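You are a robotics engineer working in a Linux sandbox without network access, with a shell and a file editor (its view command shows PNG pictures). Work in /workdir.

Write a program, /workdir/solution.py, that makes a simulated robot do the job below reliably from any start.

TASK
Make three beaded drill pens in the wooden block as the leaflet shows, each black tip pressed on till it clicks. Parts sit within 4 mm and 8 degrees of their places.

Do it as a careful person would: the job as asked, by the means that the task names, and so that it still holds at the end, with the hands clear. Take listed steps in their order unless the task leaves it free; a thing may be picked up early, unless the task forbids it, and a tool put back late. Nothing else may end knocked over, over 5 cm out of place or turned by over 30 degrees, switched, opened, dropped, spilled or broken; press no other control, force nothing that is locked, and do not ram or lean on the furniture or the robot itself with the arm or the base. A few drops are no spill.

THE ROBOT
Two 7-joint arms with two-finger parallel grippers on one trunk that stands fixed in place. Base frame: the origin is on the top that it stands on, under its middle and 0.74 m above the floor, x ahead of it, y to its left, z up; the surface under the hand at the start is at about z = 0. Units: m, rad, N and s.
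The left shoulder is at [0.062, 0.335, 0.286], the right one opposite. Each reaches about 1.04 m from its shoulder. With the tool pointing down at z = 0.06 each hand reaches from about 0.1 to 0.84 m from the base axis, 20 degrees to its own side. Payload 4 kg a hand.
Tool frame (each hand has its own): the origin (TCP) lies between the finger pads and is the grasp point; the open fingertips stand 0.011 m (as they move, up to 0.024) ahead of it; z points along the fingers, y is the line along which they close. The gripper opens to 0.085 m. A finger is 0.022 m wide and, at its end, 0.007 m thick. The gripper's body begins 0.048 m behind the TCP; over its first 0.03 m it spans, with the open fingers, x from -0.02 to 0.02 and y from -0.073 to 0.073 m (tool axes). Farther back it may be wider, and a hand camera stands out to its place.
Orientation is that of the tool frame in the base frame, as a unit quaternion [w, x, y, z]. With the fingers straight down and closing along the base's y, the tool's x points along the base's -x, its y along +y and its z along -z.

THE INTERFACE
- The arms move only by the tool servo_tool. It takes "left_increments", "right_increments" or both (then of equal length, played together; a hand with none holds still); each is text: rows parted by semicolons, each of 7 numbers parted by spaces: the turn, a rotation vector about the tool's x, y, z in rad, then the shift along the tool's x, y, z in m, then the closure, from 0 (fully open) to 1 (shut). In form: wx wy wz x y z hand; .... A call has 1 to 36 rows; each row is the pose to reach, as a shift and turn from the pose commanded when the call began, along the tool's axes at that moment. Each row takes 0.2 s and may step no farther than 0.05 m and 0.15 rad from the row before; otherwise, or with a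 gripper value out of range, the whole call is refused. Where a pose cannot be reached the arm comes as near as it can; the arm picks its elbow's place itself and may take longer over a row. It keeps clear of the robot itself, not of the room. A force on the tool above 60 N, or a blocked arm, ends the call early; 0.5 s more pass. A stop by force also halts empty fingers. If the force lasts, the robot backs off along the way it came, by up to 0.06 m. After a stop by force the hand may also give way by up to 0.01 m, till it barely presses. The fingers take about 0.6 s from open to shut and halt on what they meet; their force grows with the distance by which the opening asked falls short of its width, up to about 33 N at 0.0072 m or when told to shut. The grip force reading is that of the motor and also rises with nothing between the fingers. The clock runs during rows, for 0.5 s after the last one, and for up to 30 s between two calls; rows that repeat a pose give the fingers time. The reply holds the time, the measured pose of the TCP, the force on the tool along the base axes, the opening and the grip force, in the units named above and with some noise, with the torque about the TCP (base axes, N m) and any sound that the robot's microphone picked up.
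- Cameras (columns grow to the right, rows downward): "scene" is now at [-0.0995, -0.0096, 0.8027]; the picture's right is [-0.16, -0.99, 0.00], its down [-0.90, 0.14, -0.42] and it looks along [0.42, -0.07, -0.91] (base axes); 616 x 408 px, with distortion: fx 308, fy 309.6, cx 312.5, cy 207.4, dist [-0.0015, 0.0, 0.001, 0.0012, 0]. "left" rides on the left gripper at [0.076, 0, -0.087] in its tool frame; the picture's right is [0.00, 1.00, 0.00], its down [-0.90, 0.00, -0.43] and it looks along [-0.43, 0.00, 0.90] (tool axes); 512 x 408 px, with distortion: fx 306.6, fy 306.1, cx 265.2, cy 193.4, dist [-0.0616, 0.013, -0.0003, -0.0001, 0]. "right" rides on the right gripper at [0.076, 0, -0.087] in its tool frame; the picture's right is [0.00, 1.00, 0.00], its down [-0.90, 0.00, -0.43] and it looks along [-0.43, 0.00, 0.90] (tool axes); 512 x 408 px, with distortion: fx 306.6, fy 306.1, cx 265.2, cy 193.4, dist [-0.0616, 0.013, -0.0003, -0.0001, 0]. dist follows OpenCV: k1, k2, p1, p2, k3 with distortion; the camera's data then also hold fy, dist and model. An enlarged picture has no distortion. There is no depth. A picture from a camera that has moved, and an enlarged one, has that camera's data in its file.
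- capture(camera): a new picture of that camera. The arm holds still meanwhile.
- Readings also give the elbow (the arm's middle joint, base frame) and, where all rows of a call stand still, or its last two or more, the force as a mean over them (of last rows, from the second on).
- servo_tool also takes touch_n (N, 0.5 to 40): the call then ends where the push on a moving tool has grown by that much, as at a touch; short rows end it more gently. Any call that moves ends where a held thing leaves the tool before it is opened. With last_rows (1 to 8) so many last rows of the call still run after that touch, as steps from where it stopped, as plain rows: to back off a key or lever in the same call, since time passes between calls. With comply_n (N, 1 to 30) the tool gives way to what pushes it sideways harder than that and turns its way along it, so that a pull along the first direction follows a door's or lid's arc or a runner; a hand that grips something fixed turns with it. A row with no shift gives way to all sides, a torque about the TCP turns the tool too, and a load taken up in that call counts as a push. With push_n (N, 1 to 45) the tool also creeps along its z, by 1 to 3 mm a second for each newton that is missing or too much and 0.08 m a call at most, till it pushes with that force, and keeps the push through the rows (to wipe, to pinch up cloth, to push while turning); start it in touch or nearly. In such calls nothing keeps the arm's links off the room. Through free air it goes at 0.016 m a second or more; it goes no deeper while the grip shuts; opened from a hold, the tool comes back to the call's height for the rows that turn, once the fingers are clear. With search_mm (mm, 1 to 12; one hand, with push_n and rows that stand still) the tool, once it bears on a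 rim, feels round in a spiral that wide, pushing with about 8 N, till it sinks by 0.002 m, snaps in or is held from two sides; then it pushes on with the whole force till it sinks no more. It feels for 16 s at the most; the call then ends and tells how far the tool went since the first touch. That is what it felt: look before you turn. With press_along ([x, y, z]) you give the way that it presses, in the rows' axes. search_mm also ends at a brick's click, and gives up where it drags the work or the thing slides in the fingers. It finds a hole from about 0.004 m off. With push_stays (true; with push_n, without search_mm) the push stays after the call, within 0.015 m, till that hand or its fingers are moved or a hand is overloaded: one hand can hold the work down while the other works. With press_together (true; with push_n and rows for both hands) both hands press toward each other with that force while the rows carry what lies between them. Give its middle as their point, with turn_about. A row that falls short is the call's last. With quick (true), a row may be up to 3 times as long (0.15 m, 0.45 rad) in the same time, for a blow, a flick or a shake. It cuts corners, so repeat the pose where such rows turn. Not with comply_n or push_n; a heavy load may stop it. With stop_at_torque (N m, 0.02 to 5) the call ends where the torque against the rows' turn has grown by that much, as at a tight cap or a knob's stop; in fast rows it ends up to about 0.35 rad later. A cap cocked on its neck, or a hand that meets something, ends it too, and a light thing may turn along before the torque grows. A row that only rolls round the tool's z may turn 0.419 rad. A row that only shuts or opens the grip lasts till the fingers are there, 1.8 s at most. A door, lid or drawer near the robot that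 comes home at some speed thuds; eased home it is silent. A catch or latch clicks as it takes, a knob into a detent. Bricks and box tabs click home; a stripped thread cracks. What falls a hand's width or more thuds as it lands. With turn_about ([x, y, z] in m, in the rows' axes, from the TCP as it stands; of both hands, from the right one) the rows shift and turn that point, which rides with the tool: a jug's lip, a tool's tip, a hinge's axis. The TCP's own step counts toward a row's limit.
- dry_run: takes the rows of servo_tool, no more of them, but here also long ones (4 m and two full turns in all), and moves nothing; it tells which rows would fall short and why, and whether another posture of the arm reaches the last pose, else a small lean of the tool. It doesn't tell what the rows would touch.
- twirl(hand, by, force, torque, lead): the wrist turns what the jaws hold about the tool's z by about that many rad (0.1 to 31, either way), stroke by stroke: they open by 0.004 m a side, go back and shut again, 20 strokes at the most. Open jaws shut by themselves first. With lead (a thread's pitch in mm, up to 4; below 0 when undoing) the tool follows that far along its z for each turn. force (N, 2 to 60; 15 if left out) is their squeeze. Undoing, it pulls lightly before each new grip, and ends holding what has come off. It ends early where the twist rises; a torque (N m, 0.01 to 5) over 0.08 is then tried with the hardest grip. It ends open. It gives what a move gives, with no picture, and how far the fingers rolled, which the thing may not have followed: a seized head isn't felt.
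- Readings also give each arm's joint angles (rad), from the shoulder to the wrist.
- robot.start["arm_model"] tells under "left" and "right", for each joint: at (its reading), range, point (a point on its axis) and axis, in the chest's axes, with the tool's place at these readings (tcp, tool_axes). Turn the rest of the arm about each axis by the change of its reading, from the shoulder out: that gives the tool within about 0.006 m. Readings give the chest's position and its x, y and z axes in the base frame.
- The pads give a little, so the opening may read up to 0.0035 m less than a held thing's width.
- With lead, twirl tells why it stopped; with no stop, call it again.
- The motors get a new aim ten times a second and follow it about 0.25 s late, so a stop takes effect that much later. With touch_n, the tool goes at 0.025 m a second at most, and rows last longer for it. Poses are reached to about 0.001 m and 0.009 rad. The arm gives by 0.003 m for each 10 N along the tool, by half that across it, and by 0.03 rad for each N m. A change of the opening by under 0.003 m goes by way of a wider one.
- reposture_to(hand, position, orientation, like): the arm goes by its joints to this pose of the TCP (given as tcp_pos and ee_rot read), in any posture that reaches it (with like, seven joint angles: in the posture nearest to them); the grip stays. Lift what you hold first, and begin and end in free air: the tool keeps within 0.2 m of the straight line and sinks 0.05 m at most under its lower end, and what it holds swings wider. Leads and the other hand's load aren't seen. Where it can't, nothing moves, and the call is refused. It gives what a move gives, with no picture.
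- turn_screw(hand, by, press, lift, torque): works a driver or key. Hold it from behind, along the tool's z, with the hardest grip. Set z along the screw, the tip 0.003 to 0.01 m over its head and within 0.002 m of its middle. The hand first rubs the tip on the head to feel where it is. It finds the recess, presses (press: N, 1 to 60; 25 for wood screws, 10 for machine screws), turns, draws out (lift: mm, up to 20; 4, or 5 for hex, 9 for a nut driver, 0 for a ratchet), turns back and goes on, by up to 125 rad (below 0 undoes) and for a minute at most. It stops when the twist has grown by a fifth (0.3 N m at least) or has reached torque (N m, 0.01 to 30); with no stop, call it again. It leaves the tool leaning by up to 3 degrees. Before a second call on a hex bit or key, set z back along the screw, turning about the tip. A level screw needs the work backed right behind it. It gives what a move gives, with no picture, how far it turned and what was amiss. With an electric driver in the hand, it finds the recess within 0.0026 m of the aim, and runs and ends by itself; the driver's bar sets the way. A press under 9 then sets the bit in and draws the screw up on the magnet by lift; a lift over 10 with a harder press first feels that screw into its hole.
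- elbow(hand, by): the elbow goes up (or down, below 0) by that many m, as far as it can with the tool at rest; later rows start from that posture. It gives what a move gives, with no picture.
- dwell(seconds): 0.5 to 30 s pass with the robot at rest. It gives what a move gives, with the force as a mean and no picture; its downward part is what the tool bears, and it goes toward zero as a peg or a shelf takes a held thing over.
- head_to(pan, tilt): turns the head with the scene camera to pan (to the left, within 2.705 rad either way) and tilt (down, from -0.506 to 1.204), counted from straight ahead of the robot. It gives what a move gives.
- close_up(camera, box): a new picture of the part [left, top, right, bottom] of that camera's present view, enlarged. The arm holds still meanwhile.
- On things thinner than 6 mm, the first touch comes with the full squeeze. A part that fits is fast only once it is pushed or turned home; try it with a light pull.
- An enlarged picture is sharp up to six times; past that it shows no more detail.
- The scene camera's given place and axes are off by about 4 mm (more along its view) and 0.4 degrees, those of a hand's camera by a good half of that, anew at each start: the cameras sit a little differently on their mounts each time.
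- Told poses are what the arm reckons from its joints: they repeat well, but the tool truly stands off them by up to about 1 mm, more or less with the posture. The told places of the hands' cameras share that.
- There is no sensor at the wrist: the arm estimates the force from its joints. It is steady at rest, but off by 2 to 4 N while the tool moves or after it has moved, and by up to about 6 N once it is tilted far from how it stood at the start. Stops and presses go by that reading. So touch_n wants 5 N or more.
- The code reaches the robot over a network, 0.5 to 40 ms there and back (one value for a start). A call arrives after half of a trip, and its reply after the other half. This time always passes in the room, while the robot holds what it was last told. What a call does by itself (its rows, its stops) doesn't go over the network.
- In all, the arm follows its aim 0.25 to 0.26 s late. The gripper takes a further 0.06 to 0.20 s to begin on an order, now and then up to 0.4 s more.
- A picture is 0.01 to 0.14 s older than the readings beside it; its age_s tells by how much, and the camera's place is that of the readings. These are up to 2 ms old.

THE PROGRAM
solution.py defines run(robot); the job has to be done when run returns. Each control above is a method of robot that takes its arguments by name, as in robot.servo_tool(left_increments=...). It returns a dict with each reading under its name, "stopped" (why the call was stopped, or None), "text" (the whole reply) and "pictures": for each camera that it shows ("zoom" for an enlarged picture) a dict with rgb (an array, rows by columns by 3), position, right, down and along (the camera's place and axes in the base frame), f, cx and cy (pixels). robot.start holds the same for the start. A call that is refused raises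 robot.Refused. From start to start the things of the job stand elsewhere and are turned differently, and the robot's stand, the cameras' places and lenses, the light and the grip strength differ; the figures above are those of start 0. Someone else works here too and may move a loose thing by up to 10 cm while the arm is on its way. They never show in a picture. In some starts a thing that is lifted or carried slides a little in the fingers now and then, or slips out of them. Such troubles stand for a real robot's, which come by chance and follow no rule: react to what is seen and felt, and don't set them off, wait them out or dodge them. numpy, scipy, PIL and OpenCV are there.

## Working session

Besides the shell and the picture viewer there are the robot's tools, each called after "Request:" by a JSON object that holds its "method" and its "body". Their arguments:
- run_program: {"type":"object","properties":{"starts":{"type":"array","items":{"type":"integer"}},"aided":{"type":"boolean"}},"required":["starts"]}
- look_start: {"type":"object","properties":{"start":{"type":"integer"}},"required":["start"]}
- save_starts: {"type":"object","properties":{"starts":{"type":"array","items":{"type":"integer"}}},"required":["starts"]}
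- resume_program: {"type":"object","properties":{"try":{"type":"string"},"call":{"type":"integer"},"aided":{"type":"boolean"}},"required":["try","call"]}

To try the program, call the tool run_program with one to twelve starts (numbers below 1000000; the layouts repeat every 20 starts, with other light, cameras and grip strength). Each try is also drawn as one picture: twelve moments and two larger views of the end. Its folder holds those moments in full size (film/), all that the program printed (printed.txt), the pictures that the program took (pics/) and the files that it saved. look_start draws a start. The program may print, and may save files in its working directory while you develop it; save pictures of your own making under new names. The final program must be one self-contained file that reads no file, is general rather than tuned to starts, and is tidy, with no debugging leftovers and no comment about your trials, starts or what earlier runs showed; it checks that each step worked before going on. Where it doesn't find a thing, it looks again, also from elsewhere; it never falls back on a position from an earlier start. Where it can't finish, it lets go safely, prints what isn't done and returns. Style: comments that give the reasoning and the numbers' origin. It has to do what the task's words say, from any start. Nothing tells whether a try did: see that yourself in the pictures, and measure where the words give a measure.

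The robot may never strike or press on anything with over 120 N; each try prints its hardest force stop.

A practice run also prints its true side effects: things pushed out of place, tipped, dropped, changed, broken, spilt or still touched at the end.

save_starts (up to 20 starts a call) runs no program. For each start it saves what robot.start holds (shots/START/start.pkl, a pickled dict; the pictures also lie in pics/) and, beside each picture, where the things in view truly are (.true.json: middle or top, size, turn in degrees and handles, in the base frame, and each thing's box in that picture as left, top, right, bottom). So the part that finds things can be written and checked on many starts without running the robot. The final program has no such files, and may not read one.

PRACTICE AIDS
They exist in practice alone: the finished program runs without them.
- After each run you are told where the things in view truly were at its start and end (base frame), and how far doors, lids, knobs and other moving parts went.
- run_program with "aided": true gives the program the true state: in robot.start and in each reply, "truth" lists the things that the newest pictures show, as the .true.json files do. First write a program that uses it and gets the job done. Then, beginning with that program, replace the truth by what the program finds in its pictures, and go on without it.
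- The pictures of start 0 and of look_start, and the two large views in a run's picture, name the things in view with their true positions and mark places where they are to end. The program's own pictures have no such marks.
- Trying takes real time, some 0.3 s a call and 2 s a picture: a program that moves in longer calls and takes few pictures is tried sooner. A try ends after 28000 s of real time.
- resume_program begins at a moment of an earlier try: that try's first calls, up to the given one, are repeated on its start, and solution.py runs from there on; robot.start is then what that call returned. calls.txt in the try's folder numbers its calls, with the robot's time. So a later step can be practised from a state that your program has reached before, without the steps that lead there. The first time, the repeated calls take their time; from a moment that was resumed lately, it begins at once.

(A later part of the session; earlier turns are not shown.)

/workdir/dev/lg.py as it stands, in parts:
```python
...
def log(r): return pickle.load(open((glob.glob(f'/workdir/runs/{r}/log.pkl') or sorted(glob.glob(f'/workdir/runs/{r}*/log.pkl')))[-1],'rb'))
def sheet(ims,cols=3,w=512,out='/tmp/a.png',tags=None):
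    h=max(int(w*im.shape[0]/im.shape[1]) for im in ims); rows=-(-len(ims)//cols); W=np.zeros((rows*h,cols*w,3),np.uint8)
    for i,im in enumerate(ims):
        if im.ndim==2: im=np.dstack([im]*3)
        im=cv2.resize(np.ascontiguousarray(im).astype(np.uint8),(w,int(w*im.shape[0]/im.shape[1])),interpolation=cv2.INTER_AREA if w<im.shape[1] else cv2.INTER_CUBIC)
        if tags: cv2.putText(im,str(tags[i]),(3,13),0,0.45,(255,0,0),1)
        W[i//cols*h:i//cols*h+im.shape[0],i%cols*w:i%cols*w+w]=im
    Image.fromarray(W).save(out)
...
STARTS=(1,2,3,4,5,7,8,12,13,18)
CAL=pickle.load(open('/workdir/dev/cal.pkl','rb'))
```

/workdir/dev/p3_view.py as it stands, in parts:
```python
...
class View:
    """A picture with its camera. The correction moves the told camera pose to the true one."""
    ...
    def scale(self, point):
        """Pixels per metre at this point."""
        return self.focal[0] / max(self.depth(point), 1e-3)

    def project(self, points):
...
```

```bash
cd /workdir && cat dev/p5_motion.py dev/p6_plan.py
```

```text
# ------------------------------------------------------------------------------------------------
# Moving the arms
# ------------------------------------------------------------------------------------------------

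class Trouble(Exception):
    """A step didn't work. The job lets go of what it holds, looks again and has another try."""


# A row may step 0.05 m and 0.15 rad; a call may have 36 rows.
ROW_STEP, ROW_TURN, CALL_ROWS = 0.046, 0.138, 36
# Resting places: high enough for the other arm to work below and to leave the head's view free.
# The right arm has the wall beside it, so it can't swing out as the left one does.
REST = {"left": pose([0.33, 0.55, 0.36], tool_rotation(0)), "right": pose([0.38, -0.31, 0.42], tool_rotation(0))}


def room_at(hand, tools, joints, spheres, solids, margin=0):
    """The clearance of hand and arm at each of these poses; the margin is for the hand."""
    elbow, wrist, _ = forward(hand, joints)
    return np.minimum(clearance(placed(spheres, tools), solids) - margin,
                      clearance(arm_spheres(hand, elbow, wrist), solids))


def arc(hand, start, goal):
    """The tool's path if the joints turn evenly. It goes round the arm's own column and takes the wrist
    the way round that its range allows."""
    ends = inverse(hand, np.array([start, goal]))[0]
    path = forward(hand, np.linspace(*ends, 200))[2]
    distance, angle = gap(path[1:], path[:-1])
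    effort = np.concatenate([[0], np.cumsum(np.maximum(distance / ROW_STEP, angle / ROW_TURN))])
    shares = np.interp(np.linspace(0, effort[-1], int(effort[-1]) + 2)[1:], effort, np.linspace(0, 1, 200))
    return forward(hand, ends[0] + shares[:, None] * (ends[1] - ends[0]))[2]


def route(hand, start, goal, spheres, solids):
    """Rows that go up, across and down, at the lowest height that leaves room; None if none does."""
    best, most = None, -0.012
    for height in (0, 0.07, 0.10, 0.14, 0.18, 0.22, 0.27, 0.33, 0.40):
        first, last = (shifted(end, Z * max(height - end[2, 3], 0)) for end in (start, goal))
        if inverse(hand, last)[1] < -0.05:
            continue
        across = arc(hand, first, last)
        # The arm follows late and so cuts corners: the middle of a long way needs more room.
        fine = np.concatenate([straight(a, b, 0.016) for a, b in zip([first, *across], across)])
        away = np.minimum(gap(fine, start)[0], gap(fine, goal)[0])
        room = room_at(hand, fine, inverse(hand, fine)[0], spheres, solids, np.minimum(0.2 * away, 0.018)).min()
        if room > most + 0.002:
            up, down = (straight(a, b, 0.035) if gap(a, b)[0] > 0 else np.empty((0, 4, 4))
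                        for a, b in ((start, first), (last, goal)))
            best, most = (up, across, down), room
        if room > 0:
            break
    return best


class Arms:
    """The robot's readings, and moves that keep clear of the bench."""

    def __init__(self, robot):
        self.robot, self.reply, self.bench = robot, robot.start, None
        self.asked = {hand: FULL_OPENING for hand in HANDS}
        self.load = None        # the part in the working hand
        self.hold = None        # its pose in the tool's frame

    def call(self, control, **arguments):
        try:
            reply = getattr(self.robot, control)(**arguments)
        except self.robot.Refused as refusal:
            raise Trouble(f"{control} was refused: {refusal}") from None
        if "left_tcp_pos" in reply:
            self.reply = reply
        return reply

    def tool(self, hand):
        w, x, y, z = self.reply[hand + "_ee_rot"]
        return pose(self.reply[hand + "_tcp_pos"], Rotation.from_quat([x, y, z, w]).as_matrix())

    def joints(self, hand):
        return np.array(self.reply[hand + "_joint angles"])

    def opening(self, hand):
        return self.reply[hand + "_gripper_width"]

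    def force(self, hand):
        return np.array(self.reply[hand + "_wrist_force"])

    def rows(self, hand, path):
        steps = np.linalg.inv(self.tool(hand)) @ path
        closure = np.clip(1 - self.asked[hand] / FULL_OPENING, 0, 1)
        table = np.column_stack([Rotation.from_matrix(steps[:, :3, :3]).as_rotvec(), steps[:, :3, 3],
                                 np.full(len(steps), closure)])
        return {hand + "_increments": ";".join(" ".join(f"{v:.5f}" for v in row) for row in table)}

    def play(self, hand, path, **options):
        """Run through the poses; tell why the robot stopped early, if it did."""
        for piece in np.array_split(path, -(-len(path) // CALL_ROWS)):
            if gap(self.tool(hand), piece[0])[0] > 0.0495 or gap(self.tool(hand), piece[0])[1] > 0.1485:
                return "the arm fell short"
            reply = self.call("servo_tool", **self.rows(hand, piece), **options)
            if reply["stopped"]:
                return reply["stopped"]
        return None

    def line(self, hand, goal, step=0.02, **options):
        return self.play(hand, straight(self.tool(hand), goal, step), **options)

    def set_opening(self, hand, opening):
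        """One row that only works the fingers lasts till they are there."""
        self.asked[hand] = opening
        self.call("servo_tool", **{hand + "_increments":
                                   f"0 0 0 0 0 0 {np.clip(1 - opening / FULL_OPENING, 0, 1):.4f}"})

    def obstacles(self, hand, without=None, resting=False):
        """All that this arm must not touch; the other arm as it stands, or as it will rest."""
        idle = other(hand)
        joints = inverse(idle, REST[idle])[0] if resting and not self.rests(idle) else self.joints(idle)
        return TRUNK + arm_solids(idle, joints) + (self.bench.solids(without) if self.bench else [])

    def outline(self, hand):
        spheres = hand_spheres(self.opening(hand) if self.load else self.asked[hand])
        return np.vstack([spheres, self.load.shape.spheres(self.hold)]) if self.load else spheres

    def travel(self, hand, goal):
        """Move through free air. Rows are quick, but let the elbow wander; where it would wander far
        or come near the wall, the arm crosses by its joints instead, which also rights the elbow."""
        way = route(hand, self.tool(hand), goal, self.outline(hand), self.obstacles(hand))
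        if way is None:
            raise Trouble(f"the {hand} arm finds no free way")
        up, across, down = way
        path = np.concatenate([up, across, down])
        course = follow(hand, self.joints(hand), path)
        elbows, wrists, _ = forward(hand, course)
        strays = np.linalg.norm(elbows - forward(hand, inverse(hand, path)[0])[0], axis=-1)
        if (strays[-1] < 0.10 and np.all(np.abs(course) < JOINT_LIMIT - 0.02)
                and clearance(arm_spheres(hand, elbows, wrists), self.obstacles(hand)).min() > 0):
            stopped = self.play(hand, path)
        else:
            stopped = self.play(hand, up) if len(up) else None
            stopped = stopped or self.call(
                "reposture_to", hand=hand, position=across[-1, :3, 3].tolist(),
                orientation=Rotation.from_matrix(across[-1, :3, :3]).as_quat()[[3, 0, 1, 2]].tolist(),
                like=inverse(hand, across[-1])[0].tolist())["stopped"]
            stopped = stopped or (self.play(hand, down) if len(down) else None)
        distance, angle = gap(self.tool(hand), goal)
        if stopped or distance > 0.01 or angle > 0.05:
            raise Trouble(f"the {hand} arm didn't arrive: {stopped or 'it fell short'}")

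    def rests(self, hand):
        return gap(self.tool(hand), REST[hand])[0] < 0.02

    def rest(self, hand):
        if not self.rests(hand):
            self.travel(hand, REST[hand])


# ------------------------------------------------------------------------------------------------
# Choosing a hand, a hold and a way to put the part down
# ------------------------------------------------------------------------------------------------

FINGER_GAP = 0.005      # between each open pad and the part; vision and arm err by under 2 mm
ROD_TOP = BLOCK_TOP - COLLAR_AT + BARREL.length / 2
# What a held part is carried to: its pen, or a free spot where it is set down for a better hold.
FIT, STAND, LAY = "fit", "stand", "lay"


@dataclass
class Plan:
    hand: str
    pick: np.ndarray        # tool pose at which the fingers shut
    purpose: str
    spots: np.ndarray       # poses to choose from for the part


def tilt_of(tools):
    return np.arccos(np.clip(-tools[..., 2, 2], -1, 1))


def standoff(tools, by=0.035):
    """Drawn back along the fingers till they are clear of the part."""
    return shifted(tools, -by * tools[..., :3, 2])


def holds(part):
    """Tool poses that take the part by its sides, from above, and what each of them costs. The spin
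    is that of the closing line about the part's axis, the slant that of the fingers against it."""
    shape, upright = part.shape, abs(part.axis[2]) > 0.99
    frame = part.frame[:3, :3] if upright else frame_along(part.axis, Z)
    spins = np.radians(np.arange(0, 360, 7.5 if upright else 10))
    slants = np.radians(np.arange(-180, 180, 5 if shape is BARREL else 15))
    spins, slants = (grid.ravel() for grid in np.meshgrid(spins, slants))
    rotations = frame @ tool_rotation(spins, slants)
    roll = np.abs(np.arcsin(rotations[:, 2, 1].clip(-1, 1)))
    keep = (tilt_of(rotations) < np.radians(56)) & (roll < np.radians(41 if shape is BARREL else 21))
    turn_costs = 2 * roll + (0 if shape is BARREL else 2 * tilt_of(rotations))
    if upright and shape.kind == "bead":     # it sits firmest on two flats
        turn_costs += 0.8 * np.abs(wrap(spins + np.pi / 2 - shape.period / 2, shape.period)) / shape.period
    rotations, turn_costs = rotations[keep], turn_costs[keep]
    along = shape.hold_at if upright or shape is not GRIP else 0
    tools, costs = [], []
    # Where on the pads the part lies. Off their middle, a finger clears the board's edge, and a slanted
    # finger the table.
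    depth = 0.005 if shape is BARREL else 0.003
    for across, cost in ((0, 0), (0.005, 0.8), (-0.005, 0.8), (0.0075, 1.6), (-0.0075, 1.6)):
        on_pad = np.array([across, 0, fingertips(shape.width) - depth])
        for slide in ((0, 0.003, 0.007) if shape is BARREL else (0,)):
            tools.append(pose(part.position + (along + slide) * part.axis - rotations @ on_pad, rotations))
            costs.append(cost + 40 * slide + turn_costs)
    tools, costs = np.concatenate(tools), np.concatenate(costs)
    if shape is BARREL:     # the pads must shut on the body, beside the collar
        keep = clearance(placed(hand_spheres(shape.width), tools), [shape.solids(part.frame)[2]]) > 0
        tools, costs = tools[keep], costs[keep]
    return tools, costs


def variants(shape, frame):
    """All the poses in which the part looks as it does in this one."""
    frames = frame @ pose(rotation=turn(Z, np.arange(0, 2 * np.pi - 1e-6, shape.period or np.radians(15))))
    return np.concatenate([frames, frames @ pose(rotation=turn(X, np.pi))]) if shape.reversible else frames


def seat(bench, pen, shape):
    """The place of the next part on this pen, turned as the leaflet's view from above has it."""
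    if shape is BARREL:
        height = -COLLAR_AT
    else:
        height = 0.003 + sum(part.shape.length for part in bench.pens[pen][1:]) + shape.length / 2
    return pose(bench.hole(pen) + height * Z, bench.frame[:3, :3])


def settings(shape, hold, spots, purpose):
    """Tool poses that put a part, held in this way, at the spots, and which of them are of use."""
    if purpose == LAY:      # whichever side of it is up, the closing line is to be level
        hold = pose(hold[:3, 3], frame_along(hold[:3, 2], -Z))
    tools = spots @ np.linalg.inv(hold)
    tilt = tilt_of(tools)
    if purpose != FIT:
        return tools[tilt < np.radians(62)]
    if shape is BARREL:
        return tools[tilt < np.radians(66)]
    # The camera must see the rod from the side, under the part: it may be lowered but hardly lifted.
    return tools[(tilt < np.radians(51)) & (tools[:, 2, 0] < 0.2)]


def pose_costs(hand, stages, spheres, solids):
    """The cost of working at each of many tool poses, given as stacks for each stage of the move;
    infinite if one is out of reach or touches something."""
    solved = [inverse(hand, tools) for tools in stages]
    spare = np.min([spare for _, spare in solved], axis=0)
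    room = np.where(spare > 0, 0.005, -1.0)
    for tools, (joints, _) in zip(stages, solved):
        alive = room > 0
        room[alive] = np.minimum(room[alive], room_at(hand, tools[alive], joints[alive], spheres, solids))
    costs = np.where(room > 0, 2 * (1 - room / 0.005) ** 2 + 4 * np.maximum(0.2 - spare, 0), np.inf)
    return costs, solved[0][0]


def pick_costs(arms, hand, part, tools):
    stages = [tools, standoff(tools, 0.015), standoff(tools), shifted(tools, 0.04 * Z)]
    solids = arms.obstacles(hand, part, resting=True)
    costs, joints = pose_costs(hand, stages, hand_spheres(part.shape.width + 2 * FINGER_GAP), solids)
    return costs + 0.25 * np.abs(joints - inverse(hand, arms.tool(hand))[0]).max(-1), joints


def place_costs(arms, hand, part, tools, purpose, joints_before):
    threaded = purpose == FIT and part.shape is not BARREL
    rise = ROD_TOP + 0.06 - tools[:, 2:3, 3] + part.shape.length / 2 if threaded else 0.05
    stages = [shifted(tools, Z * rise * share) for share in (0, 0.5, 1)] + [standoff(tools)]
    solids = arms.obstacles(hand, part, resting=True)
    costs, joints = pose_costs(hand, stages, hand_spheres(part.shape.width + 0.008), solids)
    return costs + 1.5 * tilt_of(tools) + 0.25 * np.abs(joints - joints_before).max(-1)


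def best_plan(arms, part, spots, purpose):
    """The cheapest hold that also lets the part be put at one of the spots, or None."""
    tools, hold_costs = holds(part)
    ways = [settings(part.shape, np.linalg.inv(tool) @ part.frame, spots, purpose) for tool in tools]
    useful = np.flatnonzero([len(way) for way in ways])
    options = []
    for hand in HANDS if len(useful) else ():
        costs, joints = pick_costs(arms, hand, part, tools[useful])
        costs += hold_costs[useful] + 0.5 * arms.rests(hand)
        options += [(cost + 1.5 * tilt_of(ways[i]).min(), cost, hand, i, at)
                    for cost, i, at in zip(costs, useful, joints) if np.isfinite(cost)]
    best, least = None, np.inf
    for bound, cost, hand, i, joints in sorted(options, key=lambda option: option[0]):
        if bound + 0.3 >= least:
            break
        total = cost + place_costs(arms, hand, part, ways[i], purpose, joints).min()
        if total < least:
            best, least = Plan(hand, tools[i], purpose, spots), total
    return best
```

```bash
cd /workdir && cat dev/lg.py dev/off.py dev/e6.py dev/e4.py; cat /tmp/f.py /tmp/t.py /tmp/c.py; ls runs shots shots/0
```

```text
# helpers for logs that experiment runs saved
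import pickle,glob,json,time,sys
for f in sorted(glob.glob('/workdir/dev/p[0-8]*.py')): exec(open(f).read())
from PIL import Image
np.set_printoptions(precision=3, suppress=True, linewidth=170)
def log(r): return pickle.load(open((glob.glob(f'/workdir/runs/{r}/log.pkl') or sorted(glob.glob(f'/workdir/runs/{r}*/log.pkl')))[-1],'rb'))
def sheet(ims,cols=3,w=512,out='/tmp/a.png',tags=None):
    h=max(int(w*im.shape[0]/im.shape[1]) for im in ims); rows=-(-len(ims)//cols); W=np.zeros((rows*h,cols*w,3),np.uint8)
    for i,im in enumerate(ims):
        if im.ndim==2: im=np.dstack([im]*3)
        im=cv2.resize(np.ascontiguousarray(im).astype(np.uint8),(w,int(w*im.shape[0]/im.shape[1])),interpolation=cv2.INTER_AREA if w<im.shape[1] else cv2.INTER_CUBIC)
        if tags: cv2.putText(im,str(tags[i]),(3,13),0,0.45,(255,0,0),1)
        W[i//cols*h:i//cols*h+im.shape[0],i%cols*w:i%cols*w+w]=im
    Image.fromarray(W).save(out)
def overlay(view,items,cover=(),im=None,col=(0,255,0)):
    im=view.rgb.copy() if im is None else im
    for m,f in items:
        p,_,w=m.seen(f,view,cover)
        for u in view.project(p): cv2.circle(im,(int(round(u[0])),int(round(u[1]))),1,col,-1)
    return im
STARTS=(1,2,3,4,5,7,8,12,13,18)
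CAL=pickle.load(open('/workdir/dev/cal.pkl','rb'))
# offline stand-in for the robot, to exercise the planner on the true layouts
import json,pickle,time
for f in ('p0_head','p1_geom','p2_arm','p3_view','p4_kit','p5_motion','p6_plan'): exec(open(f'/workdir/dev/{f}.py').read())
np.set_printoptions(precision=3, suppress=True, linewidth=160)
class Fake:
    Refused=KeyError
    def __init__(s,n): s.start=pickle.load(open(f'/workdir/shots/{n}/start.pkl','rb'))
def setq(arms,h,T):
    r=dict(arms.reply); r[h+'_tcp_pos']=T[:3,3]; r[h+'_ee_rot']=Rotation.from_matrix(T[:3,:3]).as_quat()[[3,0,1,2]]; r[h+'_joint angles']=inverse(h,T)[0]; arms.reply=r
def truth_parts(things):
    out=[]
    for t in things:
        c=t['name'].split()[0]
        if c not in SHAPE_OF: continue
        if c=='silver': R=frame_along(-X) if t['tilt']>45 else np.eye(3)
        elif t['tilt'] in (0,180): R=turn(Z,np.radians(t['yaw']))
        else: R=frame_along(np.sin(np.radians(t['tilt']))*Y+np.cos(np.radians(t['tilt']))*Z)
        out.append(Part(c,pose(t['centre'],R)))
    return out
def world(n):
    things=json.load(open(f'/workdir/shots/{n}/pics/000_scene.true.json'))['things']
    b=things[0]['centre']; F=pose([b[0]+0.029,b[1]-0.280,0])
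    arms=Arms(Fake(n)); arms.bench=Bench(F,F@pose([0.225,0.03,0],turn(Y,0.6)),truth_parts(things))
    for h in HANDS: setq(arms,h,REST[h])
    return arms

import time, pickle
LOG=[]
def zoom(a,h,v,P,size,tag,**k):
    u=v.project(P); half=max(v.scale(P)*size/2,v.size[1]/12)
    hw=half*v.size[0]/v.size[1]
    u=np.clip(u,[hw,half],v.size-[hw,half])
    r=a.call('close_up',camera=h,box=[int(u[0]-hw),int(u[1]-half),int(u[0]+hw),int(u[1]+half)])
    note(a,h,r,'zoom',tag,P=P,**k)
TRUTH=[]
def note(a,h,r,key,tag,**k):
    for t in r['truth']:
        if not any(np.linalg.norm(np.subtract(t['centre'],q['centre']))<0.004 for q in TRUTH): TRUTH.append(t)
    LOG.append(dict(tag=tag,hand=h,tool=a.tool(h) if h!='scene' else None,pic=r['pictures'][key],opening=a.opening(h) if h!='scene' else 0,truth=r['truth'],joints={g:a.joints(g) for g in HANDS},**k))
def cap(a,h,tag,**k):
    r=a.call('capture',camera=h); note(a,h,r,h,tag,**k); return View(r['pictures'][h])
def goto(a,P,rng,dist=0.175):
    b,t=(g.ravel() for g in np.meshgrid(np.radians(np.arange(0,360,15)),[0,0.25,-0.25,0.45]))
    R=tool_rotation(b,t); G=pose(P-R@(CAMERA_AT+dist*CAMERA_LOOKS),R); opts=[]
    for h in HANDS:
        c,j=pose_costs(h,[G],hand_spheres(0.03),a.obstacles(h,resting=True))
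        c=c+2*abs(t)+0.4*abs(j-a.joints(h)).max(-1)+0.7*a.rests(h)+0.6*rng.random(len(c))
        opts+=[(x,h,g) for x,g in zip(c,G) if np.isfinite(x)]
    for _,h,g in sorted(opts,key=lambda o:o[0])[:4]:
        try:
            a.rest(other(h)); a.asked[h]=0.03; a.travel(h,g); return h
        except Trouble as e: print(e)
def run(robot):
    a=Arms(robot); t0=time.time(); rng=np.random.default_rng(int(robot.start['pictures']['scene']['rgb'].sum()))
    T=robot.start['truth']; b=[t for t in T if 'silver' in t['name']][0]['centre']; F=pose([b[0]+0.029,b[1]-0.280,0])
    a.bench=B=Bench(F,F@pose([0.2,0.05,0],turn(Y,0.6)),[])
    try:
        for h in HANDS: a.rest(h)
        v=cap(a,'scene','scene wide')
        u=v.project(apply(F,[[x,y,0] for x in (-0.3,0.24) for y in (-0.53,0.46)]))
        lo,hi=np.maximum(u.min(0),0),np.minimum(u.max(0),v.size); w=v.size/4.5
        for y in np.linspace(lo[1],hi[1]-w[1],int(np.ceil((hi[1]-lo[1])/w[1]*1.05))):
            for x in np.linspace(lo[0],hi[0]-w[0],int(np.ceil((hi[0]-lo[0])/w[0]*1.05))):
                note(a,'scene',a.call('close_up',camera='scene',box=[int(x),int(y),int(x+w[0]),int(y+w[1])]),'zoom','scene')
        for h in HANDS:
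            v=cap(a,h,'rest wide')
            for s in (1,-1): zoom(a,h,v,apply(a.tool(h),[[0.005,s*(0.0455),fingertips(0.085)-0.012]])[0],0.048,'finger%d'%s)
        parts=[t for t in TRUTH if t['name'].split()[0] in SHAPE_OF]
        B.loose=[Part(t['name'].split()[0],pose(t['centre'],frame_along(-X) if 'silver' in t['name'] else np.eye(3))) for t in parts]
        odd=[t for t in parts if 5<t['tilt']<175 and 'silver' not in t['name']]
        rest=[t for t in parts if t not in odd]
        pick=odd*2+[t for t in rest if 'white' in t['name']]+[t for t in rest if 'black' in t['name']][:2]+[rest[i] for i in rng.permutation(len(rest))[:3]]
        h=goto(a,B.point(-0.015,0,0.049),rng,0.2)
        if h: zoom(a,h,cap(a,h,'block wide'),B.point(-0.015,0,0.049),0.15,'block')
        for t in sorted(pick,key=lambda t:t['centre'][1]):
            P=np.array(t['centre']); h=goto(a,P,rng)
            if h: zoom(a,h,cap(a,h,'part wide',thing=t),P,0.14 if 'silver' in t['name'] else 0.05,'part',thing=t)
    finally:
        pickle.dump(LOG+[dict(tag='truth',truth=TRUTH,bench=F)],open('log.pkl','wb'))
    print('real %.0f'%(time.time()-t0))

import time, pickle
np.set_printoptions(precision=4, suppress=True, linewidth=160)
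def truth_parts(things):
    out=[]
    for t in things:
        c=t['name'].split()[0]
        if c not in SHAPE_OF: continue
        if c=='silver': R=frame_along(-X) if t['tilt']>45 else np.eye(3)
        else: R=turn(Z,np.radians(t['yaw']))
        out.append(Part(c,pose(t['centre'],R)))
    return out
def things(r):
    t=r['truth']
    return t['things'] if isinstance(t,dict) else t
def st(a,h,tag):
    r=a.reply; print('  ',tag,'t %.1f'%r['clock'],'p',(a.tool(h)[:3,3]*1000).round(1),'F',a.force(h),'T',r[h+'_ft_torque'],'w',r[h+'_gripper_width'],r[h+'_grip_force'],r['stopped'], [l for l in r['text'].split('\n') if 'sound' in l.lower() or 'click' in l.lower()])
LOG=[]
def pt(r,c): print('   truth',[(t['centre'],t['yaw'],t['tilt'],t['foot_top_z']) for t in things(r) if c in t['name']])
def zoom(a,h,P,size,tag,part=None):
    r=a.call('capture',camera=h); v=View(r['pictures'][h]); u=v.project(P); half=max(v.scale(P)*size/2,408/12)
    hw=half*512/408
    u=np.clip(u,[hw,half],v.size-[hw,half])
    r=a.call('close_up',camera=h,box=[int(u[0]-hw),int(u[1]-half),int(u[0]+hw),int(u[1]+half)])
    LOG.append(dict(tag=tag,hand=h,tool=a.tool(h),wide=v.__dict__,zoom=r['pictures']['zoom'],truth=things(r),opening=a.opening(h),hold=a.hold,P=P))
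    return r
def run(robot):
    a=Arms(robot)
    
    T=things(robot.start); b=[t for t in T if 'silver' in t['name']][0]['centre']; F=pose([b[0]+0.029,b[1]-0.280,0])
    a.bench=B=Bench(F,F@pose([0.222,0.05,0],turn(Y,0.6)),truth_parts(T))
    for h in HANDS: a.rest(h)
    a.call('capture',camera='scene')
    for bx in ([320,130,420,200],[320,190,420,260],[220,130,320,200],[220,200,320,300],[130,130,230,200]):
        r=a.call('close_up',camera='scene',box=bx)
        for p in truth_parts(things(r)):
            if all(np.linalg.norm(p.position-q.position)>0.005 for q in B.loose): B.loose.append(p); print('extra',p.colour,p.position)
    try: job(a,B)
    finally: pickle.dump(LOG,open('log.pkl','wb'))
def job(a,B):
    for step in STEPS:
        for pen in (0,1,2):
          try:
            c=step[pen]; sh=SHAPE_OF[c]; ps=[p for p in B.loose if p.colour==c]
            if not ps: print('missing',c); continue
            p=min(ps,key=lambda p:p.position[1]); t0=time.time()
            pl=best_plan(a,p,variants(sh,seat(B,pen,sh)),FIT); h=pl.hand
            print(c,pen,h,'tilt %.0f'%np.degrees(tilt_of(pl.pick)),'plan %.1f'%(time.time()-t0),'t',a.reply['clock'])
            a.rest(other(h))
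            a.asked[h]=sh.width+2*FINGER_GAP
            a.travel(h,standoff(pl.pick,0.045)); a.set_opening(h,a.asked[h]); st(a,h,'standoff')
            r=zoom(a,h,p.position,0.13 if sh is BARREL else 0.05,c+' pre')
            pt(r,c)
            a.line(h,pl.pick,0.012); st(a,h,'at')
            a.set_opening(h,sh.width-0.009); st(a,h,'shut')
            a.load=p; a.hold=np.linalg.inv(a.tool(h))@p.frame; B.loose.remove(p)
            a.line(h,shifted(a.tool(h),0.04*Z)); st(a,h,'lift')
            W=settings(sh,a.hold,pl.spots,FIT); W=W[np.argsort(place_costs(a,h,p,W,FIT,a.joints(h)))]; G=next(G for G in W if route(h,a.tool(h),shifted(G,0.08*Z),a.outline(h),a.obstacles(h)))
            top=BLOCK_TOP if sh is BARREL else ROD_TOP
            bottom=(G@a.hold)[2,3]-sh.length/2
            hover=shifted(G,Z*(top+0.02-bottom))
            a.travel(h,hover); a.line(h,hover); st(a,h,'hover')
            P=B.hole(pen)*[1,1,0]+Z*(top+0.02+(0.04 if sh is BARREL else 0))
            r=zoom(a,h,P,0.16 if sh is BARREL else 0.06,c+' hover')
            pt(r,c)
            a.line(h,shifted(hover,-0.016*Z),0.008); st(a,h,'near')
            zoom(a,h,B.hole(pen)*[1,1,0]+Z*top,0.04,c+' near')
            s=a.line(h,shifted(G,-Z*(0.002 if sh is not TIP else 0.006)),0.005,touch_n=8); st(a,h,'down'); print('  left to go',(a.tool(h)[2,3]-G[2,3])*1000)
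            if sh is TIP:
                for f in (15,25,35):
                    s=a.line(h,shifted(a.tool(h),-Z*0.012),0.002,touch_n=f); st(a,h,'press %d'%f); print(a.reply['text'])
                    if 'click' in a.reply['text']: break
            r=zoom(a,h,(G@a.hold)[:3,3],0.07,c+' seated')
            a.set_opening(h,sh.width+0.008); a.load=None; st(a,h,'open')
            a.line(h,standoff(a.tool(h),0.04)); st(a,h,'back')
            r=zoom(a,h,(G@a.hold)[:3,3],0.16 if sh is BARREL else 0.07,c+' after')
            pt(r,c)
            p.frame=seat(B,pen,sh); B.pens[pen].append(p)
          except Trouble as e: print('TROUBLE',e,a.joints('left'),a.joints('right')); return
    for h in HANDS: a.rest(h)
exec(open('/workdir/dev/lg.py').read())
ims=[];tags=[]
for n,names in ((1,'white purp lilac black'),(3,'orange black'),(4,'pink'),(13,'yellow'),(8,'lilac')):
    for name in names.split():
        e=[e for e in log('011_start%d'%n) if e['tag']=='part' and e['thing']['name'].startswith(name)][0]; t=e['thing']
        v=View(e['pic'],CAL[n,e['hand']]); sh=SHAPE_OF[t['name'].split()[0]]
        if t['tilt']<5: fits=[Fit(sh.model,pose(t['centre'],turn(Z,a)),[0.002,0.002,0.0003,0.003,0.003,0.2]) for a in np.arange(0,sh.period or 0.1,0.25)]
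        else: fits=[Fit(sh.model,pose(t['centre'],frame_along([np.cos(a),np.sin(a),0])),[0.002,0.002,0.0003,0.003,0.003,0.2]) for a in np.arange(0,3.14,0.3)]
        t0=time.time(); f=max([f.refine([v],(0.0015,0.0008,0.0004,0.0002)) for f in fits],key=lambda f:f.score)
        print(name,'%.2f t%.1f'%(f.score,time.time()-t0),(f.frame[:3,3]-t['centre'])*1000,'yaw',np.degrees(np.arctan2(f.frame[1,0],f.frame[0,0])).round(1),t['yaw'])
        im=overlay(v,[(sh.model,f.frame)]); u=v.project(f.frame[:3,3]).astype(int); r=int(v.scale(f.frame[:3,3])*(0.022 if sh is GRIP else 0.014))
        im=cv2.getRectSubPix(v.rgb,(2*r,2*r),tuple(map(float,u))); k=512/(2*r); im=cv2.resize((255*(im/255)**0.7).astype(np.uint8),(512,512),interpolation=cv2.INTER_CUBIC)
        for q in v.project(sh.model.seen(f.frame,v,())[0]): cv2.circle(im,tuple(np.rint((q-u+r)*k-0.5).astype(int).tolist()),1,(0,255,0),-1)
        ims.append(im)
sheet(ims,3,512)
exec(open('/workdir/dev/off.py').read())
import sys
for n in (map(int,sys.argv[1:]) if len(sys.argv)>1 else range(20)):
    arms=world(n); b=arms.bench; t0=time.time(); out=[]
    for step in STEPS:
        for pen in (2,1,0):
            c=step[pen]; sh=SHAPE_OF[c]; ps=[p for p in b.loose if p.colour==c]
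            if ps:
                p=min(ps,key=lambda p:p.position[1]); pl=best_plan(arms,p,variants(sh,seat(b,pen,sh)),'fit')
                if pl is None: out.append(f'NO {c} {(p.position*1000).round()} {p.axis[2]:.1f}')
                elif sh is BARREL or tilt_of(pl.pick)>0.01:
                    W=settings(sh,np.linalg.inv(pl.pick)@p.frame,pl.spots,FIT); T=W[np.argmin(place_costs(arms,pl.hand,p,W,FIT,inverse(pl.hand,pl.pick)[0]))]
                    out.append(f'{c[:3]} {pl.hand[0]} t{np.degrees(tilt_of(pl.pick)):.0f}/{np.degrees(tilt_of(T)):.0f}'+(f' r{np.degrees(np.arcsin(pl.pick[2,1])):.0f} c{np.sign(T[2,0]):.0f} az{np.degrees(np.arctan2(-T[1,2],-T[0,2])):.0f}' if sh is BARREL else ''))
                b.loose.remove(p)
            b.pens[pen].append(Part(c,seat(b,pen,sh)))
    print(n,'%.0fs'%(time.time()-t0),'; '.join(out),flush=True)
exec(open('/workdir/dev/lg.py').read())
out={}; D=[]; W=[]
for run in ['008_start0']+['011_start%d'%n for n in STARTS]:
    for h in HANDS:
        L=[e for e in log(run) if e['tag'] in('finger1','finger-1') and e['hand']==h][:2]; e=L[0]; W.append(e['opening'])
        C,s=camera_correction([View(x['pic']) for x in L],e['tool']); out[int(run.split('start')[1]),h]=C; D.append(C[:3,3]*1000)
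print(np.mean(D,0),np.std(D,0),np.mean(W),np.std(W))
pickle.dump(out,open('/workdir/dev/cal.pkl','wb'))
runs:
002_start1
003_start0
004_start0
005_start0
006_start0
007_start0
008_start0
008_start14
008_start8
009_start0
010_start0
011_start1
011_start12
011_start13
011_start18
011_start2
011_start3
011_start4
011_start5
011_start7
011_start8

shots:
0
1
10
11
12
13
14
15
16
17
18
19
2
3
4
5
6
7
8
9

shots/0:
pics
start.pkl
```

View /workdir/start0/pics/000_scene.png

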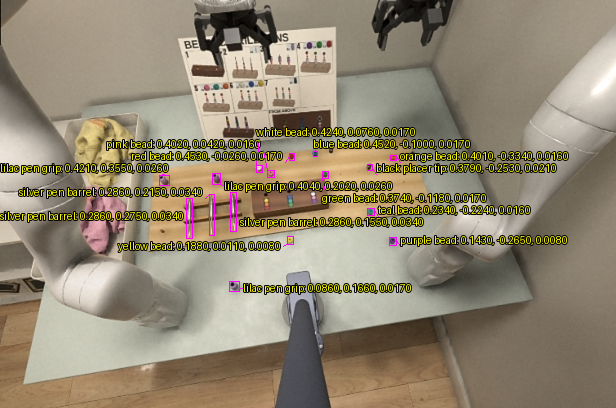

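```bash
cd /workdir && cat > /tmp/s.py <<'E'
exec(open('/workdir/dev/lg.py').read())
ims=[[e for e in log('011_start%d'%n) if e['tag']=='scene wide'][0]['pic']['rgb'] for n in STARTS[:9]]
sheet(ims,3,616,tags=STARTS)
for n in STARTS:
    L=log('011_start%d'%n); print(n,len([e for e in L if e['tag']=='scene']),len(L[-1]['truth']))
L=log('011_start1')
for t in L[-1]['truth']: print(t)
print({k:v for k,v in L[1]['pic'].items() if k!='rgb'}, L[1]['pic']['rgb'].shape)
E
python3 /tmp/s.py
```

```text
1 6 16
2 12 16
3 6 23
4 12 16
5 12 16
7 6 16
8 9 18
12 12 19
13 9 17
18 9 16
{'name': 'silver pen barrel', 'centre': [0.236, 0.225, 0.034], 'size': [0.015, 0.015, 0.121], 'yaw': 90.0, 'tilt': 90, 'foot_top_z': [0.025, 0.042]}
{'name': 'lilac pen grip', 'centre': [0.324, 0.09, 0.026], 'size': [0.018, 0.018, 0.034], 'yaw': 145.0, 'tilt': 0, 'foot_top_z': [0.009, 0.043]}
{'name': 'red bead', 'centre': [0.138, -0.203, 0.008], 'size': [0.017, 0.017, 0.015], 'yaw': 95.0, 'tilt': 0, 'foot_top_z': [0.0, 0.015]}
{'name': 'orange bead', 'centre': [0.408, -0.122, 0.016], 'size': [0.019, 0.019, 0.013], 'yaw': -56.0, 'tilt': 0, 'foot_top_z': [0.009, 0.022]}
{'name': 'yellow bead', 'centre': [0.348, -0.179, 0.017], 'size': [0.017, 0.017, 0.015], 'yaw': -35.0, 'tilt': 0, 'foot_top_z': [0.009, 0.024]}
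{'name': 'silver pen barrel', 'centre': [0.236, 0.165, 0.034], 'size': [0.015, 0.015, 0.121], 'yaw': 90.0, 'tilt': 90, 'foot_top_z': [0.025, 0.042]}
{'name': 'lilac pen grip', 'centre': [0.396, 0.184, 0.026], 'size': [0.018, 0.018, 0.034], 'yaw': -58.0, 'tilt': 0, 'foot_top_z': [0.009, 0.043]}
{'name': 'green bead', 'centre': [0.18, -0.013, 0.017], 'size': [0.017, 0.017, 0.015], 'yaw': 8.0, 'tilt': 0, 'foot_top_z': [0.009, 0.024]}
{'name': 'teal bead', 'centre': [0.355, -0.005, 0.016], 'size': [0.019, 0.019, 0.013], 'yaw': 23.0, 'tilt': 0, 'foot_top_z': [0.009, 0.022]}
{'name': 'blue bead', 'centre': [0.383, -0.339, 0.017], 'size': [0.017, 0.017, 0.015], 'yaw': -7.0, 'tilt': 0, 'foot_top_z': [0.009, 0.024]}
{'name': 'silver pen barrel', 'centre': [0.236, 0.105, 0.034], 'size': [0.015, 0.015, 0.121], 'yaw': 90.0, 'tilt': 90, 'foot_top_z': [0.025, 0.042]}
{'name': 'lilac pen grip', 'centre': [0.371, 0.363, 0.017], 'size': [0.018, 0.018, 0.034], 'yaw': 164.0, 'tilt': 48, 'foot_top_z': [-0.002, 0.036]}
{'name': 'purple bead', 'centre': [0.414, -0.216, 0.017], 'size': [0.017, 0.017, 0.015], 'yaw': 63.0, 'tilt': 0, 'foot_top_z': [0.009, 0.024]}
{'name': 'pink bead', 'centre': [0.135, -0.245, 0.007], 'size': [0.019, 0.019, 0.013], 'yaw': -2.0, 'tilt': 180, 'foot_top_z': [0.0, 0.013]}
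{'name': 'white bead', 'centre': [0.183, -0.314, 0.017], 'size': [0.017, 0.017, 0.015], 'yaw': 98.0, 'tilt': 0, 'foot_top_z': [0.009, 0.024]}
{'name': 'black placer tip', 'centre': [0.387, -0.374, 0.021], 'size': [0.014, 0.014, 0.024], 'yaw': -70.0, 'tilt': 0, 'foot_top_z': [0.009, 0.033]}
{'position': array([-0.098,  0.   ,  0.803]), 'right': array([ 0.002, -1.   ,  0.   ]), 'down': array([-0.904, -0.002, -0.427]), 'along': array([ 0.427,  0.001, -0.904]), 'f': 1180.4, 'cx': 636.0, 'cy': 249.8, 'age_s': 0.027} (411, 616, 3)
```

View /tmp/a.png

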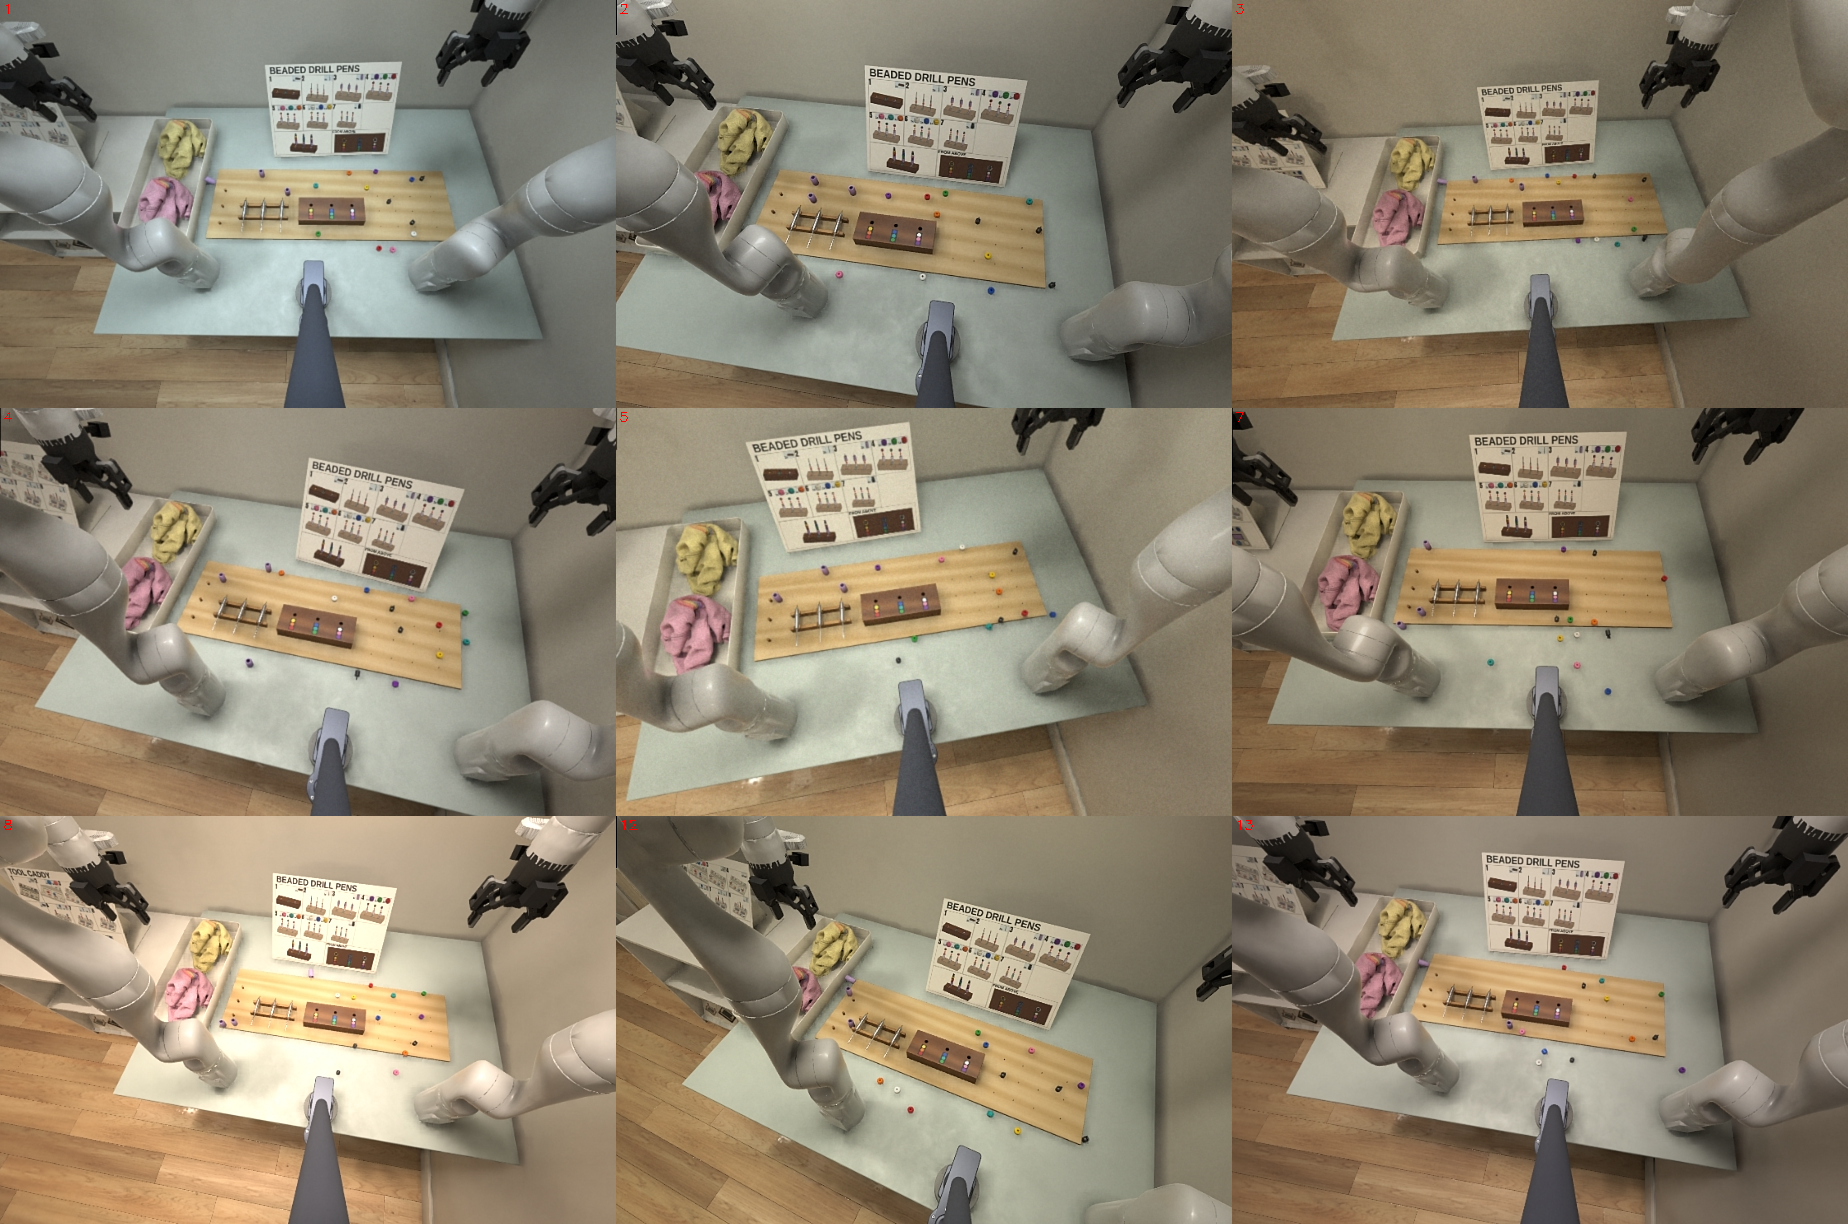

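```bash
cd /workdir && cat > /tmp/s.py <<'E'
exec(open('/workdir/dev/lg.py').read())
ims=[e['pic']['rgb'] for e in log('011_start8') if e['tag']=='scene'][:9]
sheet(ims,3,616)
E
python3 /tmp/s.py
```

```text
(no output)
```

View /tmp/a.png

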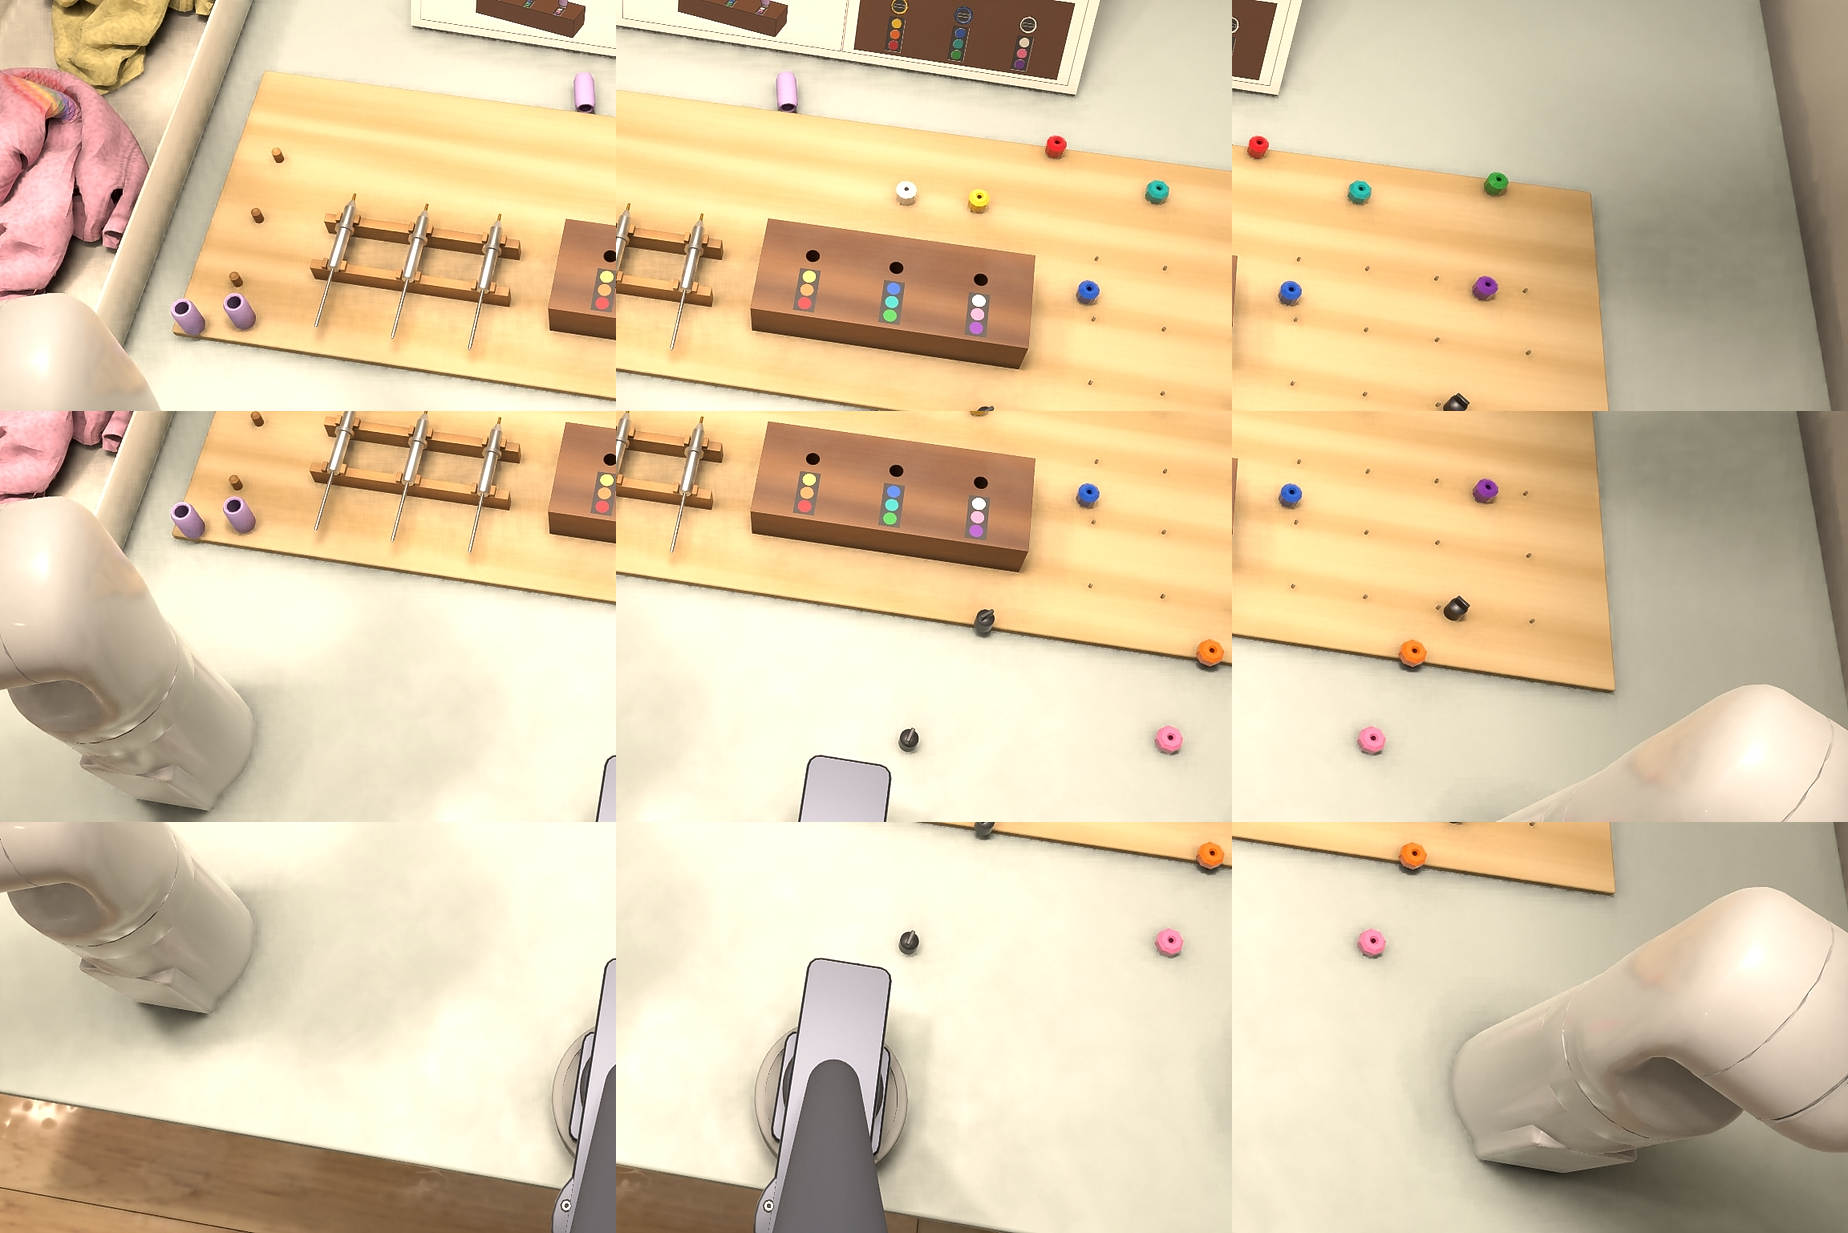

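```bash
cd /workdir && cat > /tmp/s.py <<'E'
exec(open('/workdir/dev/lg.py').read())
ims=[];tags=[]
for n in STARTS:
    for e in log('011_start%d'%n):
        if e['tag']=='part' and 'black' in e['thing']['name']:
            v=View(e['pic'],CAL[n,e['hand']]); P=np.array(e['thing']['centre']); u=v.project(P); r=int(v.scale(P)*0.016)
            im=cv2.getRectSubPix(v.rgb,(2*r,2*r),tuple(map(float,u))); ims.append((255*(im/255)**0.55).astype(np.uint8)); tags.append('%d t%d'%(n,e['thing']['tilt']))
print(len(ims))
sheet(ims[:18],6,300,tags=tags)
E
python3 /tmp/s.py
```

```text
15
```

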